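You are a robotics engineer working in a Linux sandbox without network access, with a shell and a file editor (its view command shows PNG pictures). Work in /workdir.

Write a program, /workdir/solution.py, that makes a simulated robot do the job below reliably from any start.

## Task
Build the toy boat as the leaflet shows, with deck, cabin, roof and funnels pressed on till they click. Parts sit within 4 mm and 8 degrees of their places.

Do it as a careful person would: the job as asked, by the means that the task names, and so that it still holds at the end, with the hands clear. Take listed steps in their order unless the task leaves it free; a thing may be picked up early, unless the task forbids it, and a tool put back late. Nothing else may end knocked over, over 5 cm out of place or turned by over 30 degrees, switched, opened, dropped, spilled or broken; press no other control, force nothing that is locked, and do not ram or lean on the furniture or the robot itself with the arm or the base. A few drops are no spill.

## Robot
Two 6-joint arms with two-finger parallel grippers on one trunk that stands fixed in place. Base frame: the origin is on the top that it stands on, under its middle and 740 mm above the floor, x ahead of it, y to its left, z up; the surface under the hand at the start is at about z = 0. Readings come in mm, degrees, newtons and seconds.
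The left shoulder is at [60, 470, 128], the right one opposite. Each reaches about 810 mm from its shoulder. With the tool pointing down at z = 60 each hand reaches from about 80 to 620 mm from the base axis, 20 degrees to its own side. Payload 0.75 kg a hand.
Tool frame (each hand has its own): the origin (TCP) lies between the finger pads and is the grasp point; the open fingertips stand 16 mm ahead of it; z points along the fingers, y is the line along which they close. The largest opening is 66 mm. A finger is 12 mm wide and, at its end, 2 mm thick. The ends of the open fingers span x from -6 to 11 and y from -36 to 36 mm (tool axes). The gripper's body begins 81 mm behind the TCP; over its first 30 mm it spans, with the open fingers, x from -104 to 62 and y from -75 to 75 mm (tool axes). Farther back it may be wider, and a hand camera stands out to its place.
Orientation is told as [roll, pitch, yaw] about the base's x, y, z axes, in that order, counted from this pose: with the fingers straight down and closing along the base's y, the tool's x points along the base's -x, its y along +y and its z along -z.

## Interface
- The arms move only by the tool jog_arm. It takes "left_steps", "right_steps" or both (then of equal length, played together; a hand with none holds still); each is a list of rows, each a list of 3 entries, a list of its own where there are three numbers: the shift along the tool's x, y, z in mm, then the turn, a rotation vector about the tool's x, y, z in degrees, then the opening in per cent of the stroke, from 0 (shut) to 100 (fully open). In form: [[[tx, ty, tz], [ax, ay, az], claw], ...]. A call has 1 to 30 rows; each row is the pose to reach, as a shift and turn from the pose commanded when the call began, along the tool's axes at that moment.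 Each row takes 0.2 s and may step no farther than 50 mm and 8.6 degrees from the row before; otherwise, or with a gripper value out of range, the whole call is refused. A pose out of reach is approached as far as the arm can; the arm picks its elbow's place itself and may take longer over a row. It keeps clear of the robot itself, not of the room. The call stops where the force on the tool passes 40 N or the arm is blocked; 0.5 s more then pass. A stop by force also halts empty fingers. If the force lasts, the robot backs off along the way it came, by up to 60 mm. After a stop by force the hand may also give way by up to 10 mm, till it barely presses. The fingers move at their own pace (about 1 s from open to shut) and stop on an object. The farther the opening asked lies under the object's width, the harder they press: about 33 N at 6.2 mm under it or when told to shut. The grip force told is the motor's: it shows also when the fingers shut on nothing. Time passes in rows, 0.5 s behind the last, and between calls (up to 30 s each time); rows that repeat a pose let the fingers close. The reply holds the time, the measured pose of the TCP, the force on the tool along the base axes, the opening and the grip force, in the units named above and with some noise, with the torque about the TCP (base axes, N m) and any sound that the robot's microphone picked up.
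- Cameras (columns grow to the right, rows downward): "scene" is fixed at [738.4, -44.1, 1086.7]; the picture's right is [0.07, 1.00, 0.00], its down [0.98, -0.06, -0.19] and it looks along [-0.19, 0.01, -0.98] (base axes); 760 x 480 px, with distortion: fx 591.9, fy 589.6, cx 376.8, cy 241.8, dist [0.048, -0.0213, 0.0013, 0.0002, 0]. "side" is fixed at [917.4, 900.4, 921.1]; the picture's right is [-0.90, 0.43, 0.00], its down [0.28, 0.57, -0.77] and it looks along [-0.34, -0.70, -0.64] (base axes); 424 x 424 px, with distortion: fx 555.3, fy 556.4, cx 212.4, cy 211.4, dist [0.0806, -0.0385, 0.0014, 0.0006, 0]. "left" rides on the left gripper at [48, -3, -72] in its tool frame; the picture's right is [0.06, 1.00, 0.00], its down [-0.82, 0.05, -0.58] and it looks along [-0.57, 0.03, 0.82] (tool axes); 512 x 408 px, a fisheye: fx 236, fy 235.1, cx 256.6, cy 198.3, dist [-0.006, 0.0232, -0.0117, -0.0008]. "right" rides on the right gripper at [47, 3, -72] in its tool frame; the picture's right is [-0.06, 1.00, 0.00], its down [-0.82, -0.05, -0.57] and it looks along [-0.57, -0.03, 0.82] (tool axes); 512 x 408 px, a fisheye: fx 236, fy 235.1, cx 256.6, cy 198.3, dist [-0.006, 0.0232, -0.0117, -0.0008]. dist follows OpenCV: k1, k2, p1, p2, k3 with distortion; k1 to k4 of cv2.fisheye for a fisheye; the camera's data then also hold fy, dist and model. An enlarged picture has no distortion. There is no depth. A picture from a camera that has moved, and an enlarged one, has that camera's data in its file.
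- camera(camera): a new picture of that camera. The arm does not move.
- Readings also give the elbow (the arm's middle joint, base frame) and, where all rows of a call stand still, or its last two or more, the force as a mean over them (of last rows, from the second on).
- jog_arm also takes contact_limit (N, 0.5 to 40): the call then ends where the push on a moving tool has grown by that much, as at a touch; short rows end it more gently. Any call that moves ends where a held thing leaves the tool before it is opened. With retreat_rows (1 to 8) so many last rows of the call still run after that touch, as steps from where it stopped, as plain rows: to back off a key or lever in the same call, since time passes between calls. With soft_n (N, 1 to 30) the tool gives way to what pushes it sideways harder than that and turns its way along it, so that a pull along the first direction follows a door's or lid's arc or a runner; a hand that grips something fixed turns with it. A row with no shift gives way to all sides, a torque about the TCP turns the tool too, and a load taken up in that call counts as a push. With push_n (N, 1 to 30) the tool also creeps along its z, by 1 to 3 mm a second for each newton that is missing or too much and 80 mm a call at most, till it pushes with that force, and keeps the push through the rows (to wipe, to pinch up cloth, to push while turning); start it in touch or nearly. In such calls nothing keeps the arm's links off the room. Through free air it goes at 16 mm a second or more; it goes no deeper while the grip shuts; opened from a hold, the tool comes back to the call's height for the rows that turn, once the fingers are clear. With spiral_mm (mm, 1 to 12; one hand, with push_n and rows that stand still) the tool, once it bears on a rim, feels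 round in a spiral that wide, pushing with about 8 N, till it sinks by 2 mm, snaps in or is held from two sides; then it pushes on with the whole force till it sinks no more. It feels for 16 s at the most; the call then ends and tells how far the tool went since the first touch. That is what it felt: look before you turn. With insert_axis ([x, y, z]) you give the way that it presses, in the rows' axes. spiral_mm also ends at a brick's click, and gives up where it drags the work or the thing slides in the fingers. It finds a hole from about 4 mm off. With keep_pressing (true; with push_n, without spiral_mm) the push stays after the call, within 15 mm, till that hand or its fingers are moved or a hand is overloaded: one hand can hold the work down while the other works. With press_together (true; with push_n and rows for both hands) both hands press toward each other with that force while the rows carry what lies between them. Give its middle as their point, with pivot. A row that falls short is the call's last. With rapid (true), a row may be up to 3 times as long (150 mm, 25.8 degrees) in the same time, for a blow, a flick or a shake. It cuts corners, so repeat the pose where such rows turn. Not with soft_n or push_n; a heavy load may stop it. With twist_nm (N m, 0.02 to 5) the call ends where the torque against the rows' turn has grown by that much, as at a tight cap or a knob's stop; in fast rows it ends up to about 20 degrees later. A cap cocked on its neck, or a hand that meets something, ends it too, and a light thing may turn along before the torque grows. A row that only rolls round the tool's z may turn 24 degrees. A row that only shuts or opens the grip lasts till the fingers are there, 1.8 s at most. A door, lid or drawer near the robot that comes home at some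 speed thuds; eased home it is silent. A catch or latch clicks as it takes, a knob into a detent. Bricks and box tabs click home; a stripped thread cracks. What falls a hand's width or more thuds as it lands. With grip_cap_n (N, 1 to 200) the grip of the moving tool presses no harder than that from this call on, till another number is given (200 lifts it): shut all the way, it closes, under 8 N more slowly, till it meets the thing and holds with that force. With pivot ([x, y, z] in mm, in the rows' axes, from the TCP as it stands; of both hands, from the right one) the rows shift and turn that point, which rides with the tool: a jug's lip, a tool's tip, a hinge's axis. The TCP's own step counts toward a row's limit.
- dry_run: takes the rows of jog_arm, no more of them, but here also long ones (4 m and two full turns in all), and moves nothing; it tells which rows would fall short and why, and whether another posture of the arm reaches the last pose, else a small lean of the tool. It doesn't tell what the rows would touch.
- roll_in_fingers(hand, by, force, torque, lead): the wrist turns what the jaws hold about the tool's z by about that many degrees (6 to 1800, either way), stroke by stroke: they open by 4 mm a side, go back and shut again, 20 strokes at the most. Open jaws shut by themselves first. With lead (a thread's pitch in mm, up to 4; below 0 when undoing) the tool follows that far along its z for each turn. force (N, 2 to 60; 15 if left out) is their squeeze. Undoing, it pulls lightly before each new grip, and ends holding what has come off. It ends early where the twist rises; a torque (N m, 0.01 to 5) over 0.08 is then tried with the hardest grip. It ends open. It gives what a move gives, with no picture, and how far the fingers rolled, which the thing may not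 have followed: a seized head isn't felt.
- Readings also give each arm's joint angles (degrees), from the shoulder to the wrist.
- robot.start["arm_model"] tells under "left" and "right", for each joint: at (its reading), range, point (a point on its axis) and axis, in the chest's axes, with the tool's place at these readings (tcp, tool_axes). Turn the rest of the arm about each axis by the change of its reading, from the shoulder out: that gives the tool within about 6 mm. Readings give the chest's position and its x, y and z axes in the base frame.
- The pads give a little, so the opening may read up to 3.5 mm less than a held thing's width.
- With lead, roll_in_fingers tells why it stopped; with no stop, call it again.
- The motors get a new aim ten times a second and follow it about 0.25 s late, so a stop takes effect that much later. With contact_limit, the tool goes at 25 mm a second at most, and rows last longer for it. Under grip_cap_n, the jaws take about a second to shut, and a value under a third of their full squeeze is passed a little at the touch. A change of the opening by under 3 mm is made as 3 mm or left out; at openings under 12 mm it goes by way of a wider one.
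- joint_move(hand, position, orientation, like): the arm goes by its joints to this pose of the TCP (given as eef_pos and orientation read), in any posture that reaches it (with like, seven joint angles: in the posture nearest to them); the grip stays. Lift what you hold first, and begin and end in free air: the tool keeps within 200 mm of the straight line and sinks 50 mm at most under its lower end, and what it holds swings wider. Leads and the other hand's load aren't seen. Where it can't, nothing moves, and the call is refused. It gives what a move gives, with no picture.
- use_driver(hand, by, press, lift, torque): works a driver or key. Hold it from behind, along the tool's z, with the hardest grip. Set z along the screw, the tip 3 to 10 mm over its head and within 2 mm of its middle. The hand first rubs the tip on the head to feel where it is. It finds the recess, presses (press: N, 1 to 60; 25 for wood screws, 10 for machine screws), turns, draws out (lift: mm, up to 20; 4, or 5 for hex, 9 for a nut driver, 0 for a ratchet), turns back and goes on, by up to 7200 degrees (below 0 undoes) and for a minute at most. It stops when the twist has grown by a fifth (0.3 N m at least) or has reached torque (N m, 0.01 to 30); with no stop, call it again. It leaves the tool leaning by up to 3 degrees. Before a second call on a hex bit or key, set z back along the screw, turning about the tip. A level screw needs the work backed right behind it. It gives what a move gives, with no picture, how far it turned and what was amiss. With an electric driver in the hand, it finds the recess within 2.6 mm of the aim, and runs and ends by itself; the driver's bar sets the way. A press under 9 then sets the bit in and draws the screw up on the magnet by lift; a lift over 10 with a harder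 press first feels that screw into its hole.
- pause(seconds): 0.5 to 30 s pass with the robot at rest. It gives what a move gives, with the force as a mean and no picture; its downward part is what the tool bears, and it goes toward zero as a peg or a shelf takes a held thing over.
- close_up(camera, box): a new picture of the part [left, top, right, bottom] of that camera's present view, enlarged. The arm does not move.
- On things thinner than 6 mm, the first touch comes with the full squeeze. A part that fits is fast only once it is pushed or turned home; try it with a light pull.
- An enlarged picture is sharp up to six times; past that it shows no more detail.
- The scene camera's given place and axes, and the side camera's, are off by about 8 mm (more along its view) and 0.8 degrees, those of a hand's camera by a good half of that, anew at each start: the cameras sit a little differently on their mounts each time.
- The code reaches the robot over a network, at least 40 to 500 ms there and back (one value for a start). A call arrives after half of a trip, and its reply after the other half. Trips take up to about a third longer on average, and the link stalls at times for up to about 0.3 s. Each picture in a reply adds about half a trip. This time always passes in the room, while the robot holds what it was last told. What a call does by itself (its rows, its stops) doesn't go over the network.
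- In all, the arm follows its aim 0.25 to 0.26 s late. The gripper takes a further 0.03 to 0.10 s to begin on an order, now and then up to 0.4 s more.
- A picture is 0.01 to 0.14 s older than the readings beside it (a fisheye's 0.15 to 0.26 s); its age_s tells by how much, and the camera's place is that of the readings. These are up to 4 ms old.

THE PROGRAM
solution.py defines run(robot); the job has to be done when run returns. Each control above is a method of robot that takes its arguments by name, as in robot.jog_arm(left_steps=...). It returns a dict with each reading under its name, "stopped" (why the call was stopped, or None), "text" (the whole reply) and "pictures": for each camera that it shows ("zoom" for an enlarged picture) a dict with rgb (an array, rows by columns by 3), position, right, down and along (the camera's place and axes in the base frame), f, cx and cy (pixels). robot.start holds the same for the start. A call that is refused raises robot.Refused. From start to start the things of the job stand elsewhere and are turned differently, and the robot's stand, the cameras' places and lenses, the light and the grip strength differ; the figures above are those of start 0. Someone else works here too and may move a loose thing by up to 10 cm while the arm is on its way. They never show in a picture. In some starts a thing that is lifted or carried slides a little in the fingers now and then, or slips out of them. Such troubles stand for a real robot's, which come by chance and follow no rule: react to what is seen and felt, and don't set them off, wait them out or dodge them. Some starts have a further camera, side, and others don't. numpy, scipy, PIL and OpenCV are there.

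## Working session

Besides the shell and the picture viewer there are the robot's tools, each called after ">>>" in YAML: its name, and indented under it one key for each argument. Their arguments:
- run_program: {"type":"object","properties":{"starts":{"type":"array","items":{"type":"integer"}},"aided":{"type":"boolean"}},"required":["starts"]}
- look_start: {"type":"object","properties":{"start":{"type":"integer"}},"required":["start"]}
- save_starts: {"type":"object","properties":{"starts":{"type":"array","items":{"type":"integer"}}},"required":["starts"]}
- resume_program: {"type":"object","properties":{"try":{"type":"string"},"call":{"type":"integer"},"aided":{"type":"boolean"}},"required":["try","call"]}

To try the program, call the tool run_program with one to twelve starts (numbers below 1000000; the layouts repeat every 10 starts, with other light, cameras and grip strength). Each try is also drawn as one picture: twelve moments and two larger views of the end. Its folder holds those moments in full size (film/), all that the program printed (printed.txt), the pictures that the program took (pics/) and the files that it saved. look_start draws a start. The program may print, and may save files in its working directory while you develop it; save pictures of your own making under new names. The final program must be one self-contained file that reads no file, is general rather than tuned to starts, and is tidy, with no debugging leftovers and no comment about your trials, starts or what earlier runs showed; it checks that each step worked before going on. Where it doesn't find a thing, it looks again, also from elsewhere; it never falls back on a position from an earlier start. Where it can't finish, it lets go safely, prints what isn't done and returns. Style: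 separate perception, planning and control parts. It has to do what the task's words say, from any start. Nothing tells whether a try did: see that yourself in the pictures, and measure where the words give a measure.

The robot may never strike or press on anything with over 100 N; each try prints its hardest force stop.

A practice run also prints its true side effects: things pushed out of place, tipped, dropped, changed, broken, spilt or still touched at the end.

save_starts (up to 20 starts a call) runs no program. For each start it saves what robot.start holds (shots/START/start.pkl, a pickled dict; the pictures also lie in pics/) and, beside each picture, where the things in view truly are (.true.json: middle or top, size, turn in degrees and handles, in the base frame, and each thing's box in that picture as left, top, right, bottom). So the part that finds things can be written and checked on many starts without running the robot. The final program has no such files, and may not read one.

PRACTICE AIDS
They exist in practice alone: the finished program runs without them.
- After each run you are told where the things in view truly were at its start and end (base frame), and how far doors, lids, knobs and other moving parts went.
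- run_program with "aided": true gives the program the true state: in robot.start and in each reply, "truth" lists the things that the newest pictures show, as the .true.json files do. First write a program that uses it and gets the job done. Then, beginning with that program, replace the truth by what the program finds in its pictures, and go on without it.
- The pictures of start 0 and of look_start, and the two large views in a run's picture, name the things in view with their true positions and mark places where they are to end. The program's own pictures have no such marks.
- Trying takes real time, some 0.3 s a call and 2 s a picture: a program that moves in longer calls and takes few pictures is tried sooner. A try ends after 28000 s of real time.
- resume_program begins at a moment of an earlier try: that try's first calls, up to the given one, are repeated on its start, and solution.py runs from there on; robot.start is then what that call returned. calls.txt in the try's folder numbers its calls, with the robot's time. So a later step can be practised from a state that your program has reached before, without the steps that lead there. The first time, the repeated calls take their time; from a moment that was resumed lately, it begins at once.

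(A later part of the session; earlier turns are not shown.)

```bash
cd /workdir && cat src/50_world.py src/52_kit.py src/55_eyes.py
```

```text
# ======================================================================================
# Perception: one filter over the poses of the parts, the hands and the cameras
# ======================================================================================

STRAIGHTEST = 12 * DEG


class Body:
    """Something whose pose is estimated relative to a parent, or to the base if it has none."""

    def __init__(self, name):
        self.name, self.parent, self.local, self.slot = name, None, np.eye(4), None

    @property
    def pose(self):
        return self.local if self.parent is None else self.parent.pose @ self.local

    def own_slope(self):
        return np.eye(6)

    def nudge(self, change):
        self.local = twisted(self.local, change)

    def rides_on(self, other):
        return self is other or (self.parent is not None and self.parent.rides_on(other))


class Linkage(Body):
    """An arm's joints.  Its estimated state is how far each joint truly is from its reading."""

    TURNING = [0, 1, 3, 4, 5, 6]

    def __init__(self, name, model, chest):
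        super().__init__(name)
        self.home = np.radians(model["at"])[self.TURNING]
        self.limits = np.radians(model["range"])[self.TURNING]
        self.points = carry(chest, model["point"])[self.TURNING]
        self.axes = unit(np.array(model["axis"])[self.TURNING] @ chest[:3, :3].T)
        self.tool = chest @ pose(Rotation.from_matrix(np.array(model["tool_axes"]).T).as_matrix(), model["tcp"])
        self.shoulder, elbow, wrist = self.points[[1, 2, 4]]
        self.lengths = np.linalg.norm([elbow - self.shoulder, wrist - elbow, self.tool[:3, 3] - wrist], axis=1)
        self.joints, self.offsets, self.reading = self.home, np.zeros(6), self.tool

    def forward(self, joints):
        """The tool's pose, and its twist for a turn of each joint."""
        frame, axes, points = np.eye(4), np.zeros((6, 3)), np.zeros((6, 3))
        for k in range(6):
            axes[k], points[k] = frame[:3, :3] @ self.axes[k], carry(frame, self.points[k])
            rotation = turn(self.axes[k] * (joints[k] - self.home[k]))
            frame = frame @ pose(rotation, self.points[k] - rotation @ self.points[k])
        frame = frame @ self.tool
        return frame, np.c_[np.cross(axes, frame[:3, 3] - points) @ frame[:3, :3], axes @ frame[:3, :3]].T

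    def solve(self, target, joints):
        """The joints near those given that bring the model's tool as close to the target as they can."""
        weights = np.r_[1, 1, 1, 300, 300, 300]
        for _ in range(25):
            frame, slope = self.forward(joints)
            slope, miss = slope * weights[:, None], twist_between(frame, target) * weights
            step = np.linalg.solve(slope.T @ slope + 25 * np.eye(6), slope.T @ miss)
            if joints[2] + step[2] < STRAIGHTEST:
                step = np.linalg.solve(slope.T @ slope + np.diag([25, 25, 1e12, 25, 25, 25]), slope.T @ miss)
                step[2] = (STRAIGHTEST - joints[2]) / 2
            joints = joints + step * min(1, 0.3 / (np.abs(step).max() + 1e-12))
            if np.abs(step).max() < 1e-5:
                break
        return joints

    def moved(self, change):
        """What the tool's pose would read after that change of the joints."""
        return self.reading @ inverse(self.forward(self.joints)[0]) @ self.forward(self.joints + change)[0]

    def take(self, reading, joints):
        self.reading, self.joints = reading, self.solve(reading, joints)
        self.nudge(0)

    def own_slope(self):
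        return self.slope

    def nudge(self, change):
        self.offsets = self.offsets + change
        self.local, self.slope = self.moved(self.offsets), self.forward(self.joints + self.offsets)[1]


class World:
    """A Kalman filter whose state is a twist for each body."""

    def __init__(self):
        self.bodies, self.covariance = [], np.zeros((0, 0))

    def put(self, body, parent, local, doubt):
        """Start a body's estimate afresh."""
        if body.slot is None:
            body.slot = slice(len(self.covariance), len(self.covariance) + 6)
            self.bodies.append(body)
            self.covariance = np.pad(self.covariance, (0, 6))
        body.parent, body.local = parent, local
        self.covariance[body.slot] = self.covariance[:, body.slot] = 0
        self.loosen(body, doubt)
        return body

    def loosen(self, body, doubt):
        self.covariance[body.slot, body.slot] += doubt

    def fade(self, body, kept, doubt):
        """Let a body's offset from its parent drift back to nothing, give or take the doubt."""
        body.local = twisted(np.eye(4), kept * twist_between(np.eye(4), body.local))
        self.covariance[body.slot] *= kept
        self.covariance[:, body.slot] *= kept
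        self.loosen(body, (1 - kept ** 2) * doubt)

    def slope(self, body):
        slope = np.zeros((6, len(self.covariance)))
        if body is not None:
            if body.parent is not None:
                slope = twist_map(inverse(body.local)) @ self.slope(body.parent)
            slope[:, body.slot] += body.own_slope()
        return slope

    def relative(self, body, base=None):
        """A body's pose in the frame of another, that pose's slope over the state, and its doubt."""
        frame = body.pose if base is None else inverse(base.pose) @ body.pose
        slope = self.slope(body) - twist_map(inverse(frame)) @ self.slope(base)
        return frame, slope, slope @ self.covariance @ slope.T + spread(1e-3, 1e-4)

    def attach(self, body, parent):
        """From now on the body moves with that parent."""
        frame, slope, _ = self.relative(body, parent)
        change = np.eye(len(self.covariance))
        change[body.slot] = slope
        self.covariance = change @ self.covariance @ change.T
        body.parent, body.local = parent, frame

    def absorb(self, slope, doubt, information, pull):
        """Take in a measurement of a relative pose; `pull` is its information times its surprise."""
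        belief = np.linalg.inv(doubt)
        after = np.linalg.inv(belief + information)
        gain = self.covariance @ slope.T @ belief
        self.covariance -= gain @ (doubt - after) @ gain.T
        self.covariance = (self.covariance + self.covariance.T) / 2
        change = gain @ after @ pull
        for body in self.bodies:
            body.nudge(change[body.slot])

    def tell(self, body, base, frame, doubt):
        """Take in that a body is at a pose in the frame of `base`, give or take the doubt."""
        expected, slope, own = self.relative(body, base)
        information = np.linalg.inv(doubt)
        self.absorb(slope, own, information, information @ twist_between(expected, frame))


# ======================================================================================
# The kit, as the leaflet shows it
# ======================================================================================

DECK_Z, ROOF_Z, FUNNEL_Z = 36.6, 79.5, 89.8
ANY_WAY = np.arange(24) * 15 * DEG
CROSSWISE = np.array([0, np.pi])


class Thing(Body):
    """A body with a shape.  `period` is the turn after which it looks the same, 0 if it is round."""

    def __init__(self, name, shape, period):
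        super().__init__(name)
        self.shape, self.period, self.known, self.riders = shape, period, False, []
        self.foot = shape.skin[..., 2].min()

    def cloud(self):
        """Points on it and on what is fitted to it."""
        return np.vstack([self.shape.cloud()] + [carry(part.seat, part.shape.cloud()) for part in self.riders])

    def rests(self):
        """Its poses on a floor at the origin, a few degrees apart."""
        return [upright((0, 0, -self.foot), heading) for heading in ANY_WAY[ANY_WAY < max(self.period - 1e-6, 1e-6)]]

    def covers(self, places):
        """Which places lie within its outline as seen from above."""
        ring = cv2.convexHull(carry(self.pose, self.shape.cloud())[:, :2].astype(np.float32))[:, 0]
        outward = (np.roll(ring, -1, axis=0) - ring)[:, ::-1] * (1, -1)
        return (np.asarray(places)[..., :2] @ outward.T <= (ring * outward).sum(1)).all(-1)


class Part(Thing):
    """A part, its seat in the hull's frame, and how it is held and put on.

    pinches: points between the fingertips; width and headings: the fingers' gap and directions
    depth: how far it sinks from the first touch to its seat; clicks: whether it is pressed on
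    turns: the turns about its upright axis with which it may sit on its seat
    """

    def __init__(self, name, shape, support, seat, period, pinches, width, headings, depth, clicks=False):
        super().__init__(name, shape, period)
        self.support, self.seat = support, shift(seat[0], 0, seat[1])
        self.pinches, self.width, self.headings = np.array(pinches, float), width, headings
        self.turns = np.arange(0, 2 * np.pi - 1e-6, period) if period else ANY_WAY
        self.depth, self.clicks, self.seated, self.home = depth, clicks, False, None

    def target(self):
        """Where its seat is now."""
        return self.support.pose @ inverse(self.support.seat) @ self.seat

    def miss(self):
        """How far it is from its seat, as a twist."""
        return twist_between(self.target(), self.pose)


def make_kit():
    """The hull, and then the other parts in the order of the leaflet's steps."""
    half, whole, top = np.pi, 2 * np.pi, DECK_Z + DECK_TOP
    ballast, funnel = ballast_shape(), funnel_shape()
    hull = Part("hull", hull_shape(), None, (0, 0), whole, [(0, 33, 33), (0, -33, 33)], 4, CROSSWISE, 0)
    weights = [Part(name, ballast, hull, (x, FLOOR_Z), half, [(0, 0, 15)], 16, CROSSWISE, 7)
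               for name, x in zip(("aft weight", "fore weight"), POCKETS_X)]
    axle = Part("axle", axle_shape(), hull, (NOTCH_X, 29), half, [(0, 0, 0)], 12, CROSSWISE, 14)
    axle.seat = axle.seat @ upright((0, 0, 0), np.pi / 2)
    deck = Part("deck", deck_shape(), hull, (0, DECK_Z), whole, [(-10, 0, 16.5)], 29.5, CROSSWISE, 4, True)
    cabin = Part("cabin", cabin_shape(), deck, (CABIN_X, top), half, [(0, 0, 21)], 40, CROSSWISE, 13, True)
    roof = Part("roof", roof_shape(), cabin, (CABIN_X, ROOF_Z), half, [(0, 0, 6)], 50, CROSSWISE, 4.5, True)
    funnels = [Part(name, funnel, roof, (CABIN_X + x, FUNNEL_Z), 0, [(0, 0, 20)], 21, ANY_WAY, 11.5, True)
               for name, x in (("aft funnel", -PEG_X), ("fore funnel", PEG_X))]
    buoys = [Part(name, buoy_shape(paint), deck, (POST_X, top + z), 0, [(0, 0, 5.5)], 32.5, ANY_WAY, 27 - z)
             for name, paint, z in (("orange buoy", ORANGE, 0), ("white buoy", WHITE, 10))]
    captain = Part("captain", captain_shape(), deck, (CUP_X, top), 0, [(0, 0, 17)], 17.7, ANY_WAY, 8.5)
    captain.turns = np.zeros(1)
    mast = Part("mast", mast_shape(), deck, (SOCKET_X, top), 0, [(0, 0, 55)], 18.6, ANY_WAY, 15.5)
    return [hull, *weights, axle, deck, cabin, roof, *funnels, *buoys, captain, mast]


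class Table:
    """The trays and the parts."""

    def __init__(self):
        tray = tray_shape()
        tray.points = tray.cloud()[tray.cloud()[:, 2] > TRAY_RIM - 1]
        self.trays, self.parts = [Thing("tray", tray, np.pi) for _ in range(2)], make_kit()
        self.hull, self.deck = self.parts[0], self.named("deck")

    def named(self, name):
        return next(part for part in self.parts if part.name == name)

    def loose(self):
        """The hull and the parts that are not on it yet."""
        return [part for part in self.parts if not part.seated]

    def mark(self, part, seated):
        """Note whether a part is on the boat, which is held by the topmost part that can bear it."""
        hull, part.seated = self.hull, seated
        hull.riders = [rider for rider in self.parts if rider.seated]
        if seated and part.clicks and part.period:
            hull.pinches, hull.width = carry(part.seat, part.pinches), part.width

    def standing(self, apart=None):
        """The things whose places are known, but for one, with their poses."""
        return [(thing, thing.pose) for thing in self.trays + self.loose() if thing.known and thing is not apart]

    def ground(self, places):
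        """The height of what a loose part would lie on at these places."""
        height = np.zeros(np.shape(places)[:-1])
        for thing, level in [(tray, TRAY_FLOOR) for tray in self.trays] + [(self.hull, FLOOR_Z)]:
            if thing.known:
                height[thing.covers(places)] = DECK_Z + DECK_TOP if thing is self.hull and self.deck.seated else level
        return height

    def taken(self, thing, place):
        """Whether something else stands at this place and leaves no room there for the thing."""
        floors = [self.hull] + [self.deck] * self.deck.seated
        rivals = self.trays if thing in self.trays else [part for part in self.parts if part not in floors]
        return any(rival.known and rival.pose[2, 3] < 120 and rival.covers(place) for rival in rivals)

    def square_heading(self, place):
        """The heading of a round part that stands as it was packed: square to its tray, face outward."""
        trays = [tray for tray in self.trays if tray.known and tray.covers(place)]
        return heading_of(trays[0].pose) % np.pi if trays else np.pi / 2


# ======================================================================================
# Perception: taking pictures, and looking for things in them
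# ======================================================================================

FIT_FLOOR = spread(0.12, 0.12)
WORK_AREA = np.array([322, 700, -500, 350])
FAIR, PLAIN_TO_SEE = 1.05, 1.55


def merit_of(sighting):
    """How sure it is that a sighting shows the thing, from its edges and its colour."""
    return sighting.match + sighting.colour if sighting.match > 0.64 and sighting.share > 0.35 else 0.0


class Camera(Body):
    """A fixed camera, or one that rides on an arm's hand."""

    def __init__(self, name, picture, world, arm=None):
        super().__init__(name)
        self.whole, self.arm = View(picture), arm
        if arm is None:
            world.put(self, None, self.whole.told, spread((8, 8, 14), 0.8))
        else:
            world.put(self, arm.hand, inverse(arm.linkage.reading) @ self.whole.told, spread(4, 0.45))
        self.whole.cast = self.table_colour()

    def table_colour(self):
        """Log red and blue over green of the bare table top between the trays."""
        spots = carry(inverse(self.pose), np.mgrid[340:690:6, -190:60:6, 0:1].reshape(3, -1).T)
        pixels = self.whole.project(spots[self.whole.shows(spots)])
        if len(pixels) < 100:
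            return self.whole.cast
        red, green, blue = np.log(sample(self.whole.rgb, pixels[None])[0] + 4).T
        lit = green > np.percentile(green, 85) - 0.25
        return np.median((red - green)[lit]), np.median((blue - green)[lit])

    def box_round(self, points):
        """A box of the whole picture that holds these points of the base frame."""
        pixels = self.whole.project(carry(inverse(self.pose), points))
        low, high = (np.clip(p, 0, self.whole.size) for p in (pixels.min(0), pixels.max(0)))
        aspect = self.whole.size / self.whole.size.max() if self.arm is None else np.ones(2)
        half = np.minimum(aspect * max(((high - low) / aspect).max() / 2, 45), self.whole.size / 2)
        middle = np.clip((low + high) / 2, half, self.whole.size - half)
        return np.round(np.r_[middle - half, middle + half]).astype(int).tolist()


class Eyes:
    """Takes pictures and feeds what they show to the filter."""

    def __init__(self, robot, world, arms, table):
        self.robot, self.world, self.table = robot, world, table
        pictures = robot.start["pictures"]
        self.fixed = [Camera(name, pictures[name], world) for name in ("scene", "side") if name in pictures]
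        for arm in arms:
            arm.camera = Camera(arm.side, pictures[arm.side], world, arm)

    def shoot(self, camera, points=None):
        """A picture, enlarged to these points of the base frame if they fill little of it."""
        box = None if points is None else camera.box_round(points)
        if box is None or box[2] - box[0] > 0.62 * camera.whole.size[0]:
            picture = self.robot.camera(camera=camera.name)["pictures"][camera.name]
        else:
            picture = self.robot.close_up(camera=camera.name, box=box)["pictures"]["zoom"]
        return View(picture, camera.whole.cast)

    def tiles(self, camera):
        """Pictures of the work area's two halves, with the areas that they cover."""
        x0, x1, y0, y1 = WORK_AREA
        areas = np.array([(x0, x1, y0, (y0 + y1) / 2 + 80), (x0, x1, (y0 + y1) / 2 - 80, y1)])
        return [(self.shoot(camera, [(x, y, z) for x in a[:2] for y in a[2:] for z in (0, 50)]), a) for a in areas]

    def surround(self, body, camera, points, margin=4.0):
        """Base-frame points round these points of a body, as far out as its pose is in doubt."""
        doubt = self.world.relative(body, camera)[2]
        margin += 2.5 * np.sqrt(np.diag(doubt)[:3].max())
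        return carry(body.pose, (np.asarray(points)[:, None] + margin * np.vstack([np.eye(3), -np.eye(3)])).reshape(-1, 3))

    def screens(self, camera, view, apart):
        """All that can hide something in this view, but for the parts set `apart`."""
        screens, frame = Shape(), inverse(camera.pose)
        for part in self.table.parts:
            if part.known and part not in apart and view.shows(carry(frame @ part.pose, part.shape.cloud()[::9]), -30).any():
                screens.add(part.shape, frame @ part.pose)
        if camera.arm:
            screens.add(finger_shape(camera.arm.width, 1.2), frame @ camera.arm.hand.pose)
        return screens

    def group(self, thing):
        """The parts that are looked for together with a thing, and their shape."""
        group, shape = [thing] + thing.riders, Shape()
        for part in group:
            shape.add(part.shape, inverse(thing.pose) @ part.pose)
        return group, shape

    def sight(self, camera, view, body, slack=1.0):
        """Fit a body near where it is expected; the slack widens the search."""
        group, shape = self.group(body)
        expected, _, doubt = self.world.relative(body, camera)
        doubt = 3 * doubt + spread(0.5 * slack, 0.6 * slack)
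        sighting = locate(view, shape, expected, doubt, self.screens(camera, view, group))
        sighting.pull = (np.linalg.inv(doubt) + sighting.information) @ twist_between(expected, sighting.frame)
        return sighting

    def believe(self, camera, body, sighting):
        """Take in a fit; if it is far from what was expected, it is the body that has moved."""
        damping = np.linalg.inv(np.eye(6) + sighting.information @ FIT_FLOOR)
        information, pull = damping @ sighting.information, damping @ sighting.pull
        _, slope, doubt = self.world.relative(body, camera)
        change = np.linalg.solve(np.linalg.inv(doubt) + information, pull)
        if change @ np.linalg.solve(doubt, change) > 25:
            self.world.loosen(body, 4 * np.outer(change, change))
            doubt = self.world.relative(body, camera)[2]
        self.world.absorb(slope, doubt, information, pull)

    def measure(self, camera, view, body):
        """Find a body in a view and take that in.  Returns whether it was there, None if it is hidden."""
        sighting = self.sight(camera, view, body)
        if sighting.share < 0.025:
            return None
        if sighting.match < 0.66:
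            wider = self.sight(camera, view, body, 8.0)
            sighting = wider if wider.match > sighting.match + 0.08 else sighting
        if sighting.match > 0.55:
            self.believe(camera, body, sighting)
        return sighting.match > 0.55

    def look_at(self, camera, part):
        """Measure a part in a new picture.  Returns whether it was there."""
        return self.measure(camera, self.shoot(camera, self.surround(part, camera, part.cloud()[::7])), part)

    def look_at_seat(self, camera, part, margin=14):
        """Measure a part and the boat round its seat in one picture.  Returns whether each was there."""
        cloud, hull = part.cloud()[::7], self.table.hull
        seat = carry(inverse(part.support.seat) @ part.seat, cloud)
        view = self.shoot(camera, np.vstack([self.surround(part, camera, cloud), self.surround(part.support, camera, seat, margin)]))
        seen = self.measure(camera, view, part), self.measure(camera, view, hull) is not False
        if all(seen) and part.support is not hull:
            self.measure(camera, view, part.support)
        return seen

    def confirm(self, camera, tiles, thing):
        """Whether a thing still is about where it was, as far as these pictures tell."""
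        view = min(tiles, key=lambda tile: abs(tile[1][2:].mean() - thing.pose[1, 3]))[0]
        sighting = self.sight(camera, view, thing, 3.0)
        return sighting.share < 0.35 or merit_of(sighting) > FAIR

    def seek(self, camera, tiles, thing):
        """Look for a thing all over these pictures.  Returns whether it was found."""
        table, eye = self.table, camera.pose
        thing.known, (group, shape) = False, self.group(thing)
        ground = (lambda places: 0.0) if thing in table.trays else table.ground
        options = [(*option, view) for view, area in tiles for option in
                   view.layer((thing.shape, len(group)), lambda: scan(view, eye, shape, thing.rests(), area, ground))]
        options = sorted((option for option in options if not table.taken(thing, option[1][:3, 3])), key=lambda o: -o[0])
        merit, best = FAIR, None
        for _, frame, doubt, view in options[:8]:
            sighting = locate(view, shape, inverse(eye) @ frame, doubt, self.screens(camera, view, group))
            if thing in table.trays:
                sighting.colour = 0.7 * sighting.match
            if merit_of(sighting) > merit:
                merit, best = merit_of(sighting), (sighting, frame)
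            if merit > PLAIN_TO_SEE:
                break
        if best:
            self.adopt(camera, thing, *best)
        return thing.known

    def adopt(self, camera, thing, sighting, rest):
        """Start a thing's estimate from a sighting of it that lies as in `rest`."""
        seen = camera.pose @ sighting.frame
        if not thing.period and lean_of(rest) < 10 * DEG:
            heading = heading_of(thing.pose) if thing.slot else self.table.square_heading(seen[:3, 3])
            spin = upright((0, 0, 0), heading - heading_of(seen))
            seen, rest, sighting.frame = seen @ spin, rest @ spin, sighting.frame @ spin
            sighting.information = twist_map(spin).T @ sighting.information @ twist_map(spin)
        frame = upright((0, 0, 0), heading_of(seen @ inverse(rest))) @ rest
        frame[:2, 3] = seen[:2, 3]
        self.world.put(thing, None, frame, resting_spread(frame, 40, 20))
        sighting.pull = sighting.information @ twist_between(inverse(camera.pose) @ frame, sighting.frame)
        self.believe(camera, thing, sighting)
        thing.known = True

    def find_fingers(self, arm):
        """Learn where the hand's camera sits from where it sees the fingers."""
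        camera, shape = arm.camera, finger_shape(arm.width)
        view = self.shoot(camera, self.surround(arm.hand, camera, [(3, y * arm.width / 2, z) for y in (1, -1) for z in (16, -15)]))
        expected, _, doubt = self.world.relative(arm.hand, camera)
        doubt = doubt + twist_map(camera.local) @ spread(0.5, 0.1) @ twist_map(camera.local).T
        sighting = locate(view, shape, expected, doubt)
        if sighting.match > 0.45:
            sighting.pull = (np.linalg.inv(doubt) + sighting.information) @ twist_between(expected, sighting.frame)
            self.believe(camera, arm.hand, sighting)
        return sighting.match > 0.45
```

```bash
cd /workdir && cat src/60_plan.py src/70_arm.py
```

```text
# ======================================================================================
# Planning: room for the hand and the arm, grasps and routes
# ======================================================================================

PINCH = np.array([2.7, 0, 10.5])
TIP_AHEAD = 16.0
SPAN_LIMIT = 592.0
BEAM_BEND = 11.3 * DEG
TILTS = np.array([-30, -20, -10, 0, 10, 15, 20, 25, 30, 35, 40, 45]) * DEG


def tool_pose(place, heading, tilt):
    """The hand with its pinch at a place; a positive tilt points the fingers along the heading."""
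    return pose(turn(UP * heading) @ turn(-EY * tilt) @ FINGERS_DOWN, place) @ shift(*-PINCH)


def raised(frame, height):
    return shift(0, 0, height) @ frame


def hand_solids(opening):
    """Boxes in the tool's frame: back z, front z, and x and y limits at the back and the front."""
    h = opening / 2
    return np.array([[-40, TIP_AHEAD, -23, 19, h, h + 26, -2.2, 7.7, h, h + 2],
                     [-40, TIP_AHEAD, -23, 19, -h - 26, -h, -2.2, 7.7, -h - 2, -h],
                     [-60, -40, -30, 25, h, h + 32, -23, 19, h, h + 26],
                     [-60, -40, -30, 25, -h - 32, -h, -23, 19, -h - 26, -h],
                     [-80, -60] + [-30, 26, -h - 32, h + 32] * 2,
                     [-100, -79] + [-32, 32, -76, 76] * 2,
                     [-100, -62] + [30, 64, -15, 15] * 2,
                     [-145, -81] + [-112, -30, -25, 25] * 2,
                     [-215, -95] + [-35, 35, -40, 40] * 2], float)


def solid_corners(solids):
    return solids[:, [(2 + 4 * end + i, 4 + 4 * end + j, end) for end in (0, 1) for i in (0, 1) for j in (0, 1)]]


def solid_gaps(solids, points, most=17.0):
    """How near the points come to each solid, up to a most."""
    corners, near = solid_corners(solids), True
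    for values, low, high in zip(points.T.astype(np.float32), corners.min(1).T - most, corners.max(1).T + most):
        near = near & (values > np.float32(low)[:, None]) & (values < np.float32(high)[:, None])
    solid, point = np.divmod(np.flatnonzero(near), len(points) or 1)
    (x, y, z), rows = points[point].T, solids[solid].T
    share = np.clip((z - rows[0]) / (rows[1] - rows[0]), 0, 1)
    x0, x1, y0, y1 = rows[2:6] + share * (rows[6:] - rows[2:6])
    squares = sum(np.maximum(np.maximum(low - v, v - high), 0) ** 2 for v, low, high in ((x, x0, x1), (y, y0, y1), (z, *rows[:2])))
    return np.sqrt([squares[solid == k].min(initial=most ** 2) for k in range(len(solids))])


def leaflet_gap(points):
    """How far points are from the wedge between the shoulders that is left to the leaflet."""
    x, y, z = np.moveaxis(points, -1, 0)
    outside = np.maximum([145 - x, np.abs(y - 113) - 259, z - 268], 0)
    return np.maximum(np.linalg.norm(outside, axis=0), (x - 318) * 0.882 + z * 0.47)


def swing_of(linkage, tool):
    """The bearing of the wrist from the shoulder, and the hand's heading counted from it."""
    out = tool[:3, 3] - linkage.lengths[2] * tool[:3, 2] - linkage.shoulder
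    bearing = np.arctan2(out[1], out[0])
    return bearing, wrapped(np.arctan2(-tool[0, 1], tool[1, 1]) - bearing)


def arm_margin(linkage, tool):
    """The least of what is left of the arm's reach and of its links' room over the leaflet."""
    upper, fore, hand = linkage.lengths
    wrist = tool[:3, 3] - hand * tool[:3, 2]
    out = wrist - linkage.shoulder
    span, level = np.linalg.norm(out), unit(out * (1, 1, 0))
    if not 280 < span < SPAN_LIMIT:
        return min(SPAN_LIMIT - span, span - 280)
    rise = np.arcsin(out[2] / span) + np.arccos((upper ** 2 + span ** 2 - fore ** 2) / (2 * upper * span))
    elbow = linkage.shoulder + upper * (np.cos(rise) * level + np.sin(rise) * UP)
    beam = np.cos(rise + BEAM_BEND) * level + np.sin(rise + BEAM_BEND) * UP
    return min(SPAN_LIMIT - span, 3 * (leaflet_gap(linkage.shoulder + np.arange(100, 300, 8)[:, None] * beam).min() - 23),
               leaflet_gap(np.linspace(elbow, wrist, 8)).min() - 45)


class Clutter:
    """The things that stand about, as points."""

    def __init__(self, placed):
        self.points = np.vstack([np.zeros((0, 3))] + [carry(frame, thing.cloud()) for thing, frame in placed])

    def near(self, place, radius):
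        nearby = Clutter([])
        nearby.points = self.points[np.linalg.norm(self.points[:, :2] - place[:2], axis=1) < radius]
        return nearby

    def gaps(self, tool, solids):
        """How near each solid comes to the parts or the leaflet, and, but for the fingers, the trays."""
        corners = carry(tool, solid_corners(solids))
        gaps = np.minimum(solid_gaps(solids, carry(inverse(tool), self.points)), leaflet_gap(corners).min(1))
        gaps[2:] = np.minimum(gaps[2:], corners[2:, :, 2].min(1) - 18)
        return gaps


class Stance:
    """A way for the hand to be at a part: its pose in the part's frame, its opening and its cost."""

    def __init__(self, grasp, opening, cost):
        self.grasp, self.opening, self.cost = grasp, opening, cost


def grasp_pose(pinch, heading, tilt, floor):
    """The hand at a pinch, drawn back as far as keeps the fingertips off the floor."""
    grasp = tool_pose(pinch, heading, tilt)
    lowest = carry(grasp, [(-2.2, 0, TIP_AHEAD), (7.7, 0, TIP_AHEAD)])[:, 2].min()
    return grasp @ shift(0, 0, -max(0, floor + 0.3 - lowest) / np.cos(tilt))


class Site:
    """A part at a pose among other things, where a hand is to come down from `lift` above."""

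    def __init__(self, part, frame, others, lift, leeway=0.0):
        self.part, self.frame, self.lift, self.leeway = part, frame, lift, leeway
        self.clutter, self.stances = Clutter(others + [(part, frame)]).near(frame[:3, 3], 230), {}

    def strain(self, arm, grasp):
        """The cost of a grasp to the arm; infinite if it cannot reach."""
        tool = self.frame @ grasp
        reach, swing = arm_margin(arm.linkage, tool), abs(swing_of(arm.linkage, tool)[1])
        if reach > -2 * self.leeway:
            reach = min(reach, arm_margin(arm.linkage, raised(tool, self.lift)))
        if swing > (150 + 3 * self.leeway) * DEG or reach <= -2 * self.leeway:
            return np.inf
        return max(0, 30 - reach) / 3 + swing / (25 * DEG)

    def stance(self, grasp):
        """The stance with that grasp; its cost is infinite if there is no room for the hand."""
        if grasp.tobytes() not in self.stances:
            for spare in (14, 10, 6):
                opening = min(self.part.width + spare, STROKE)
                gaps = np.min([self.clutter.gaps(raised(self.frame @ grasp, height), hand_solids(opening))
                               for height in (0, 15, 35)], axis=0)
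                fingers, body = gaps[:2].min(), gaps[2:].min()
                cramped, fits = body < 4 - self.leeway, fingers > min(spare / 2 - 1, 3) - self.leeway / 2
                if cramped or fits:
                    break
            cost = max(0, 16 - body) + 2 * max(0, 6 - fingers) + (14 - spare) / 2
            self.stances[grasp.tobytes()] = Stance(grasp, opening, cost if fits and not cramped else np.inf)
        return self.stances[grasp.tobytes()]


def plan_leg(arms, part, start, goal, others, turns, good=0.0):
    """The arm and the stance with which to take a part at `start` for `goal`, or None.

    `others` lists the other things with their poses; the part may end with any of the `turns`.
    A cost under `good` is good enough.
    """
    here, there = Site(part, start, others, 45), Site(part, goal, others, part.depth + 20)
    steps = np.round(turns * len(part.headings) / (2 * np.pi)).astype(int)
    options = []
    for arm, pinch, tilt in itertools.product(arms, part.pinches, TILTS):
        grasps = [grasp_pose(pinch, heading, tilt, part.foot) for heading in part.headings]
        puts = np.array([there.strain(arm, grasp) for grasp in grasps])
        for k, grasp in enumerate(grasps if np.isfinite(puts).any() else []):
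            strain = here.strain(arm, grasp) + abs(tilt - 8 * DEG) / (3 * DEG)
            options += [(strain + puts[j], arm, grasp, grasps[j]) for j in (k + steps) % len(grasps)]
    best, least = None, np.inf
    for strain, arm, take, put in sorted(options, key=lambda option: option[0]):
        if strain >= least or least < good:
            break
        cost = strain + there.stance(put).cost
        if cost < least and cost + here.stance(take).cost < least:
            best, least = (arm, here.stance(take)), cost + here.stance(take).cost
    return best


def plan_put(arm, goal, others, turns):
    """The turn on its goal and the stance with which to put down the part that an arm holds, or None."""
    part = arm.held
    site, best, least = Site(part, goal, others, part.depth + 20, 3.0), None, np.inf
    for spin in (upright((0, 0, 0), angle) for angle in turns):
        grasp = spin @ inverse(part.local)
        strain = site.strain(arm, grasp)
        if strain < least and strain + site.stance(grasp).cost < least:
            best, least = (spin, site.stance(grasp)), strain + site.stance(grasp).cost
    return best


def free_spots(part, arms, others):
    """Poses for a part on the bare table with room round them, the handiest for these arms first."""
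    places = np.mgrid[350:620:10, -260:150:10, 0:1].reshape(3, -1).T.astype(float)
    rest = upright((0, 0, -part.foot), heading_of(part.pose))
    radius = np.linalg.norm(part.cloud()[:, :2], axis=1).max()
    room = np.full(len(places), 30.0)
    for thing, frame in others:
        ring = cv2.convexHull(carry(frame, thing.cloud())[:, :2].astype(np.float32))
        room = np.minimum(room, [-cv2.pointPolygonTest(ring, place[:2], True) - radius for place in places])
    cost = np.max([np.linalg.norm(places - arm.linkage.shoulder, axis=1) for arm in arms], axis=0) - 3 * room
    cost += 2 * np.maximum(385 - places[:, 0], 0)
    cost[room < 8] = np.inf
    for _ in range(16):
        best = cost.argmin()
        if np.isinf(cost[best]):
            return
        yield shift(*places[best]) @ rest
        cost[np.linalg.norm(places - places[best], axis=1) < 25] = np.inf


def glide(linkage, start, goal, share):
    """A pose part of the way between two, turning the way that the wrist's limits allow."""
    change = sum(swing_of(linkage, goal)) - sum(swing_of(linkage, start))
    rest = turn_vector(start[:3, :3].T @ turn(-UP * change) @ goal[:3, :3])
    return pose(turn(UP * change * share) @ start[:3, :3] @ turn(rest * share),
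                start[:3, 3] + share * (goal[:3, 3] - start[:3, 3]))


def plan_route(linkage, start, goal, solids, clutter):
    """Poses a row apart: up, across as low as there is room, and down."""
    def line(first, second, pace):
        count = int(np.linalg.norm(second[:3, 3] - first[:3, 3]) / pace) + 1
        return [raised(first, (second[2, 3] - first[2, 3]) * (k + 1) / count) for k in range(count)]

    turning = abs(sum(swing_of(linkage, goal)) - sum(swing_of(linkage, start))) + abs(lean_of(goal) - lean_of(start))
    count = int(max(np.linalg.norm(goal[:3, 3] - start[:3, 3]) / 25, turning / (7 * DEG))) + 2
    best, least = None, np.inf
    for height in min(start[2, 3], goal[2, 3]) + np.array([0, 20, 40, 60, 85, 110, 140]):
        first, last = (raised(end, max(0, height - end[2, 3])) for end in (start, goal))
        for inward in (0, 30, 60, 100):
            if height + inward / 2 > least:
                break
            across = [glide(linkage, first, last, k / count) for k in range(count + 1)]
            for k, row in enumerate(across):
                row[:2, 3] += inward * np.sin(np.pi * k / count) * unit(linkage.shoulder[:2] - row[:2, 3])
            cost = height + inward / 2 + 30 * sum(max(0, -arm_margin(linkage, row)) for row in across)
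            for row in across if cost < least else []:
                cost += 30 * max(0, 16 - clutter.near(row[:3, 3], 200).gaps(row, solids).min())
            if cost < least:
                best, least = line(start, first, 20) + across[1:] + line(last, goal, 20), cost
    return best


# ======================================================================================
# Control: one arm with soft, sticky joints
# ======================================================================================

STROKE = 66.0
SAG = np.array([0, -1.3, -0.5, 0, 0, 0]) * DEG
SLIDING = np.array([0.13, 1.05, 0.42, 0.1, 0.2, 0.15]) * DEG
STICKING = np.array([0.2, 1.35, 0.55, 0.3, 0.42, 0.3]) * DEG
STIFFNESS = np.array([230, 200, 230, 40, 105, 8]) * 1000.0
CREEP_TIME = 27.0
HAND_PLAY = spread(0.35, 0.12)


class Trouble(Exception):
    """A step did not work out."""


def read_pose(reply, side):
    rotation = Rotation.from_euler("xyz", reply[side + "_orientation"], degrees=True).as_matrix()
    return pose(rotation @ FINGERS_DOWN, reply[side + "_eef_pos"])


class Arm:
    """Moves the true hand, as the filter knows it, by leading each joint by its sag and friction."""

    def __init__(self, robot, side, world):
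        start = robot.start
        self.robot, self.side, self.world = robot, side, world
        chest = pose(np.array(start["chest axes"], float).T, start["chest position"])
        self.linkage = Linkage(side + " arm", start["arm_model"][side], chest)
        world.put(self.linkage, None, np.eye(4), np.diag(np.array([0.7, 0.7, 1, 1.3, 1.6, 2.5]) * DEG) ** 2)
        self.hand = world.put(Body(side + " hand"), self.linkage, np.eye(4), HAND_PLAY)
        self.clicks, self.camera, self.held, self.adrift = 0, None, None, True
        self.take(start)
        self.command, self.opening, self.sag = self.linkage.reading, STROKE, SAG.copy()

    def take(self, reply):
        self.angles = reply[self.side + "_joint angles"]
        self.linkage.take(read_pose(reply, self.side), np.radians(self.angles)[Linkage.TURNING])
        self.width, self.force = reply[self.side + "_grip_width"], np.array(reply[self.side + "_wrist_force"], float)
        self.clicks += any(sound in str(reply.get("heard")) for sound in ("snap", "click"))

    def engage(self):
        """Command a pose outright, so that the command is known from here on."""
        self.command, self.adrift = self.linkage.moved(self.sag), False
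        angles = Rotation.from_matrix(self.command[:3, :3] @ FINGERS_DOWN).as_euler("xyz", degrees=True)
        self.take(self.robot.joint_move(hand=self.side, position=self.command[:3, 3].tolist(),
                                        orientation=angles.tolist(), like=self.angles))

    def send(self, commands, opening=None):
        """Play commanded poses as rows."""
        self.opening = self.opening if opening is None else float(np.clip(opening, 0, STROKE))
        rows, last = [], self.command
        for command in commands:
            step = twist_between(last, command)
            count = int(max(np.linalg.norm(step[:3]) / 48, np.linalg.norm(step[3:]) / (8.3 * DEG))) + 1
            rows += [twisted(last, step * (k + 1) / count) for k in range(count)]
            last = command
        for batch in np.array_split(rows, len(rows) // 22 + 1):
            steps = [twist_between(self.command, row) for row in batch]
            steps = [[s[:3].tolist(), np.degrees(s[3:]).tolist(), 100 * self.opening / STROKE] for s in steps]
            before, reply = self.linkage.joints, self.robot.jog_arm(**{self.side + "_steps": steps})
            self.take(reply)
            self.world.fade(self.hand, np.exp(-np.linalg.norm(self.linkage.joints - before) / (25 * DEG)), HAND_PLAY)
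            self.command = self.linkage.reading if reply["stopped"] else batch[-1]
            if reply["stopped"]:
                self.adrift = True
                raise Trouble(f"the {self.side} arm was {reply['stopped'].split(';')[0]}")
            if self.held and self.width < self.held.width - 6:
                raise Trouble(f"the {self.held.name} has slipped")

    def grip(self, opening):
        """Open or shut the fingers, with the arm at ease."""
        self.send([self.command], opening)

    def lead(self):
        """How far each joint's command lies ahead of the joint."""
        linkage = self.linkage
        aim = linkage.forward(linkage.joints)[0] @ inverse(linkage.reading) @ self.command
        return linkage.solve(aim, linkage.joints) - linkage.joints

    def change_for(self, target, change=np.zeros(6)):
        """The change of the joints that brings the true hand to the target."""
        linkage = self.linkage
        aim = linkage.forward(linkage.joints)[0] @ inverse(linkage.reading) @ target @ inverse(self.hand.local)
        return linkage.solve(aim, linkage.joints + linkage.offsets + change) - linkage.joints - linkage.offsets

    def lead_for(self, force):
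        """The lead with which the pinch pushes on something with a force told in the base frame."""
        force = force @ self.hand.pose[:3, :3]
        return self.linkage.slope.T @ np.r_[force, np.cross(PINCH, force)] / STIFFNESS

    def follow(self, targets, opening=None, push=0.0):
        """Move the true hand through poses a row apart; at the last, push down with so many newtons."""
        changes = [np.zeros(6)]
        for target in targets:
            changes.append(self.change_for(target, changes[-1]))
        ways = np.tanh(np.diff(changes, axis=0) / (0.05 * DEG))
        leads = [self.sag + SLIDING * way for way in (ways[0], *ways, ways[-1])]
        leads[-1] = leads[-1] + self.lead_for(-UP * push)
        before = self.linkage.joints
        self.send([self.linkage.moved(change + lead) for change, lead in zip(changes + changes[-1:], leads)], opening)
        if not (push or self.adrift):
            sliding = (np.abs(self.linkage.joints - before) > 0.7 * DEG) & (np.abs(ways[-1]) > 0.9)
            surprise = np.clip(self.lead() - leads[-1], -0.6 * STICKING, 0.6 * STICKING)
            self.sag += np.array([0.1, 0.4, 0.4, 0.2, 0.2, 0.1]) * sliding * surprise

    def rise(self, height):
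        self.go(raised(self.hand.pose, height), 8)

    def go(self, target, pace=25.0, **options):
        """Move the true hand along a straight line, `pace` mm a row."""
        start = self.hand.pose
        step = twist_between(start, target)
        count = int(max(np.linalg.norm(step[:3]) / pace, np.linalg.norm(step[3:]) / (6 * DEG))) + 1
        self.follow([twisted(start, step * (k + 1) / count) for k in range(count)], **options)

    def press(self, force, rows=4):
        """Push straight down where the hand is, rising to that force over the rows."""
        down = np.linalg.solve(self.linkage.slope, np.r_[-UP @ self.hand.pose[:3, :3], 0, 0, 0])
        lead = self.sag + SLIDING * np.tanh(down / (0.05 * DEG))
        self.send([self.linkage.moved(lead + self.lead_for(-UP * force * min(1, (k + 1) / rows))) for k in range(rows + 2)])

    def ease(self):
        """Stop pushing."""
        self.send([self.linkage.moved(self.sag)])

    def trim(self, tip, target, tolerance, tries=3):
        """Bring a frame that rides on the hand to a target, within tolerances along its axes.

        A joint that breaks free jumps by about a millimetre, so the last of the way is crept.
        """
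        for _ in range(tries):
            miss = twist_between(self.hand.pose @ tip, target) / tolerance
            if np.abs(miss).max() <= 1:
                return True
            slope = twist_map(inverse(tip)) @ self.linkage.slope / tolerance[:, None]
            leads, seconds = creep_plan(slope, miss)
            if seconds < 14:
                self.send([self.linkage.moved(self.sag + leads)] * int(np.clip(5 * seconds - 5, 1, 21)))
            else:
                change = sparse_change(slope, miss)
                lead = np.sign(change) * np.maximum(np.abs(change) + SLIDING, 1.05 * STICKING)
                self.send([self.linkage.moved(self.sag + lead)] * 2)
        return False


def creep_plan(slope, miss):
    """The leads, within the joints' friction, that soonest make up the miss, and how long that takes."""
    rates = 0.75 * STICKING / CREEP_TIME
    for seconds in (1.5, 2.2, 3.3, 5, 7, 10, 13, 20):
        shares = lsq_linear(np.vstack([slope * rates * seconds, 0.1 * np.eye(6)]), np.r_[miss, np.zeros(6)], (-1, 1)).x
        if np.abs(slope @ (shares * rates * seconds) - miss).max() < 0.7:
            break
    return shares * rates * CREEP_TIME, seconds


def sparse_change(slope, miss):
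    """The joint change that leaves the least miss, when each joint that jumps has its price."""
    best, least = np.zeros(6), np.inf
    for chosen in range(1, 64):
        moving = [k for k in range(6) if chosen >> k & 1]
        part = slope[:, moving]
        change = np.linalg.solve(part.T @ part + np.eye(len(moving)) / (2 * DEG) ** 2, part.T @ miss)
        scatter = np.linalg.norm(part * (STICKING - SLIDING)[moving], axis=0)
        cost = np.sum((part @ change - miss) ** 2) + np.sum(scatter ** 2) / 4
        if cost < least:
            best, least = np.zeros(6), cost
            best[moving] = change
    return best
```

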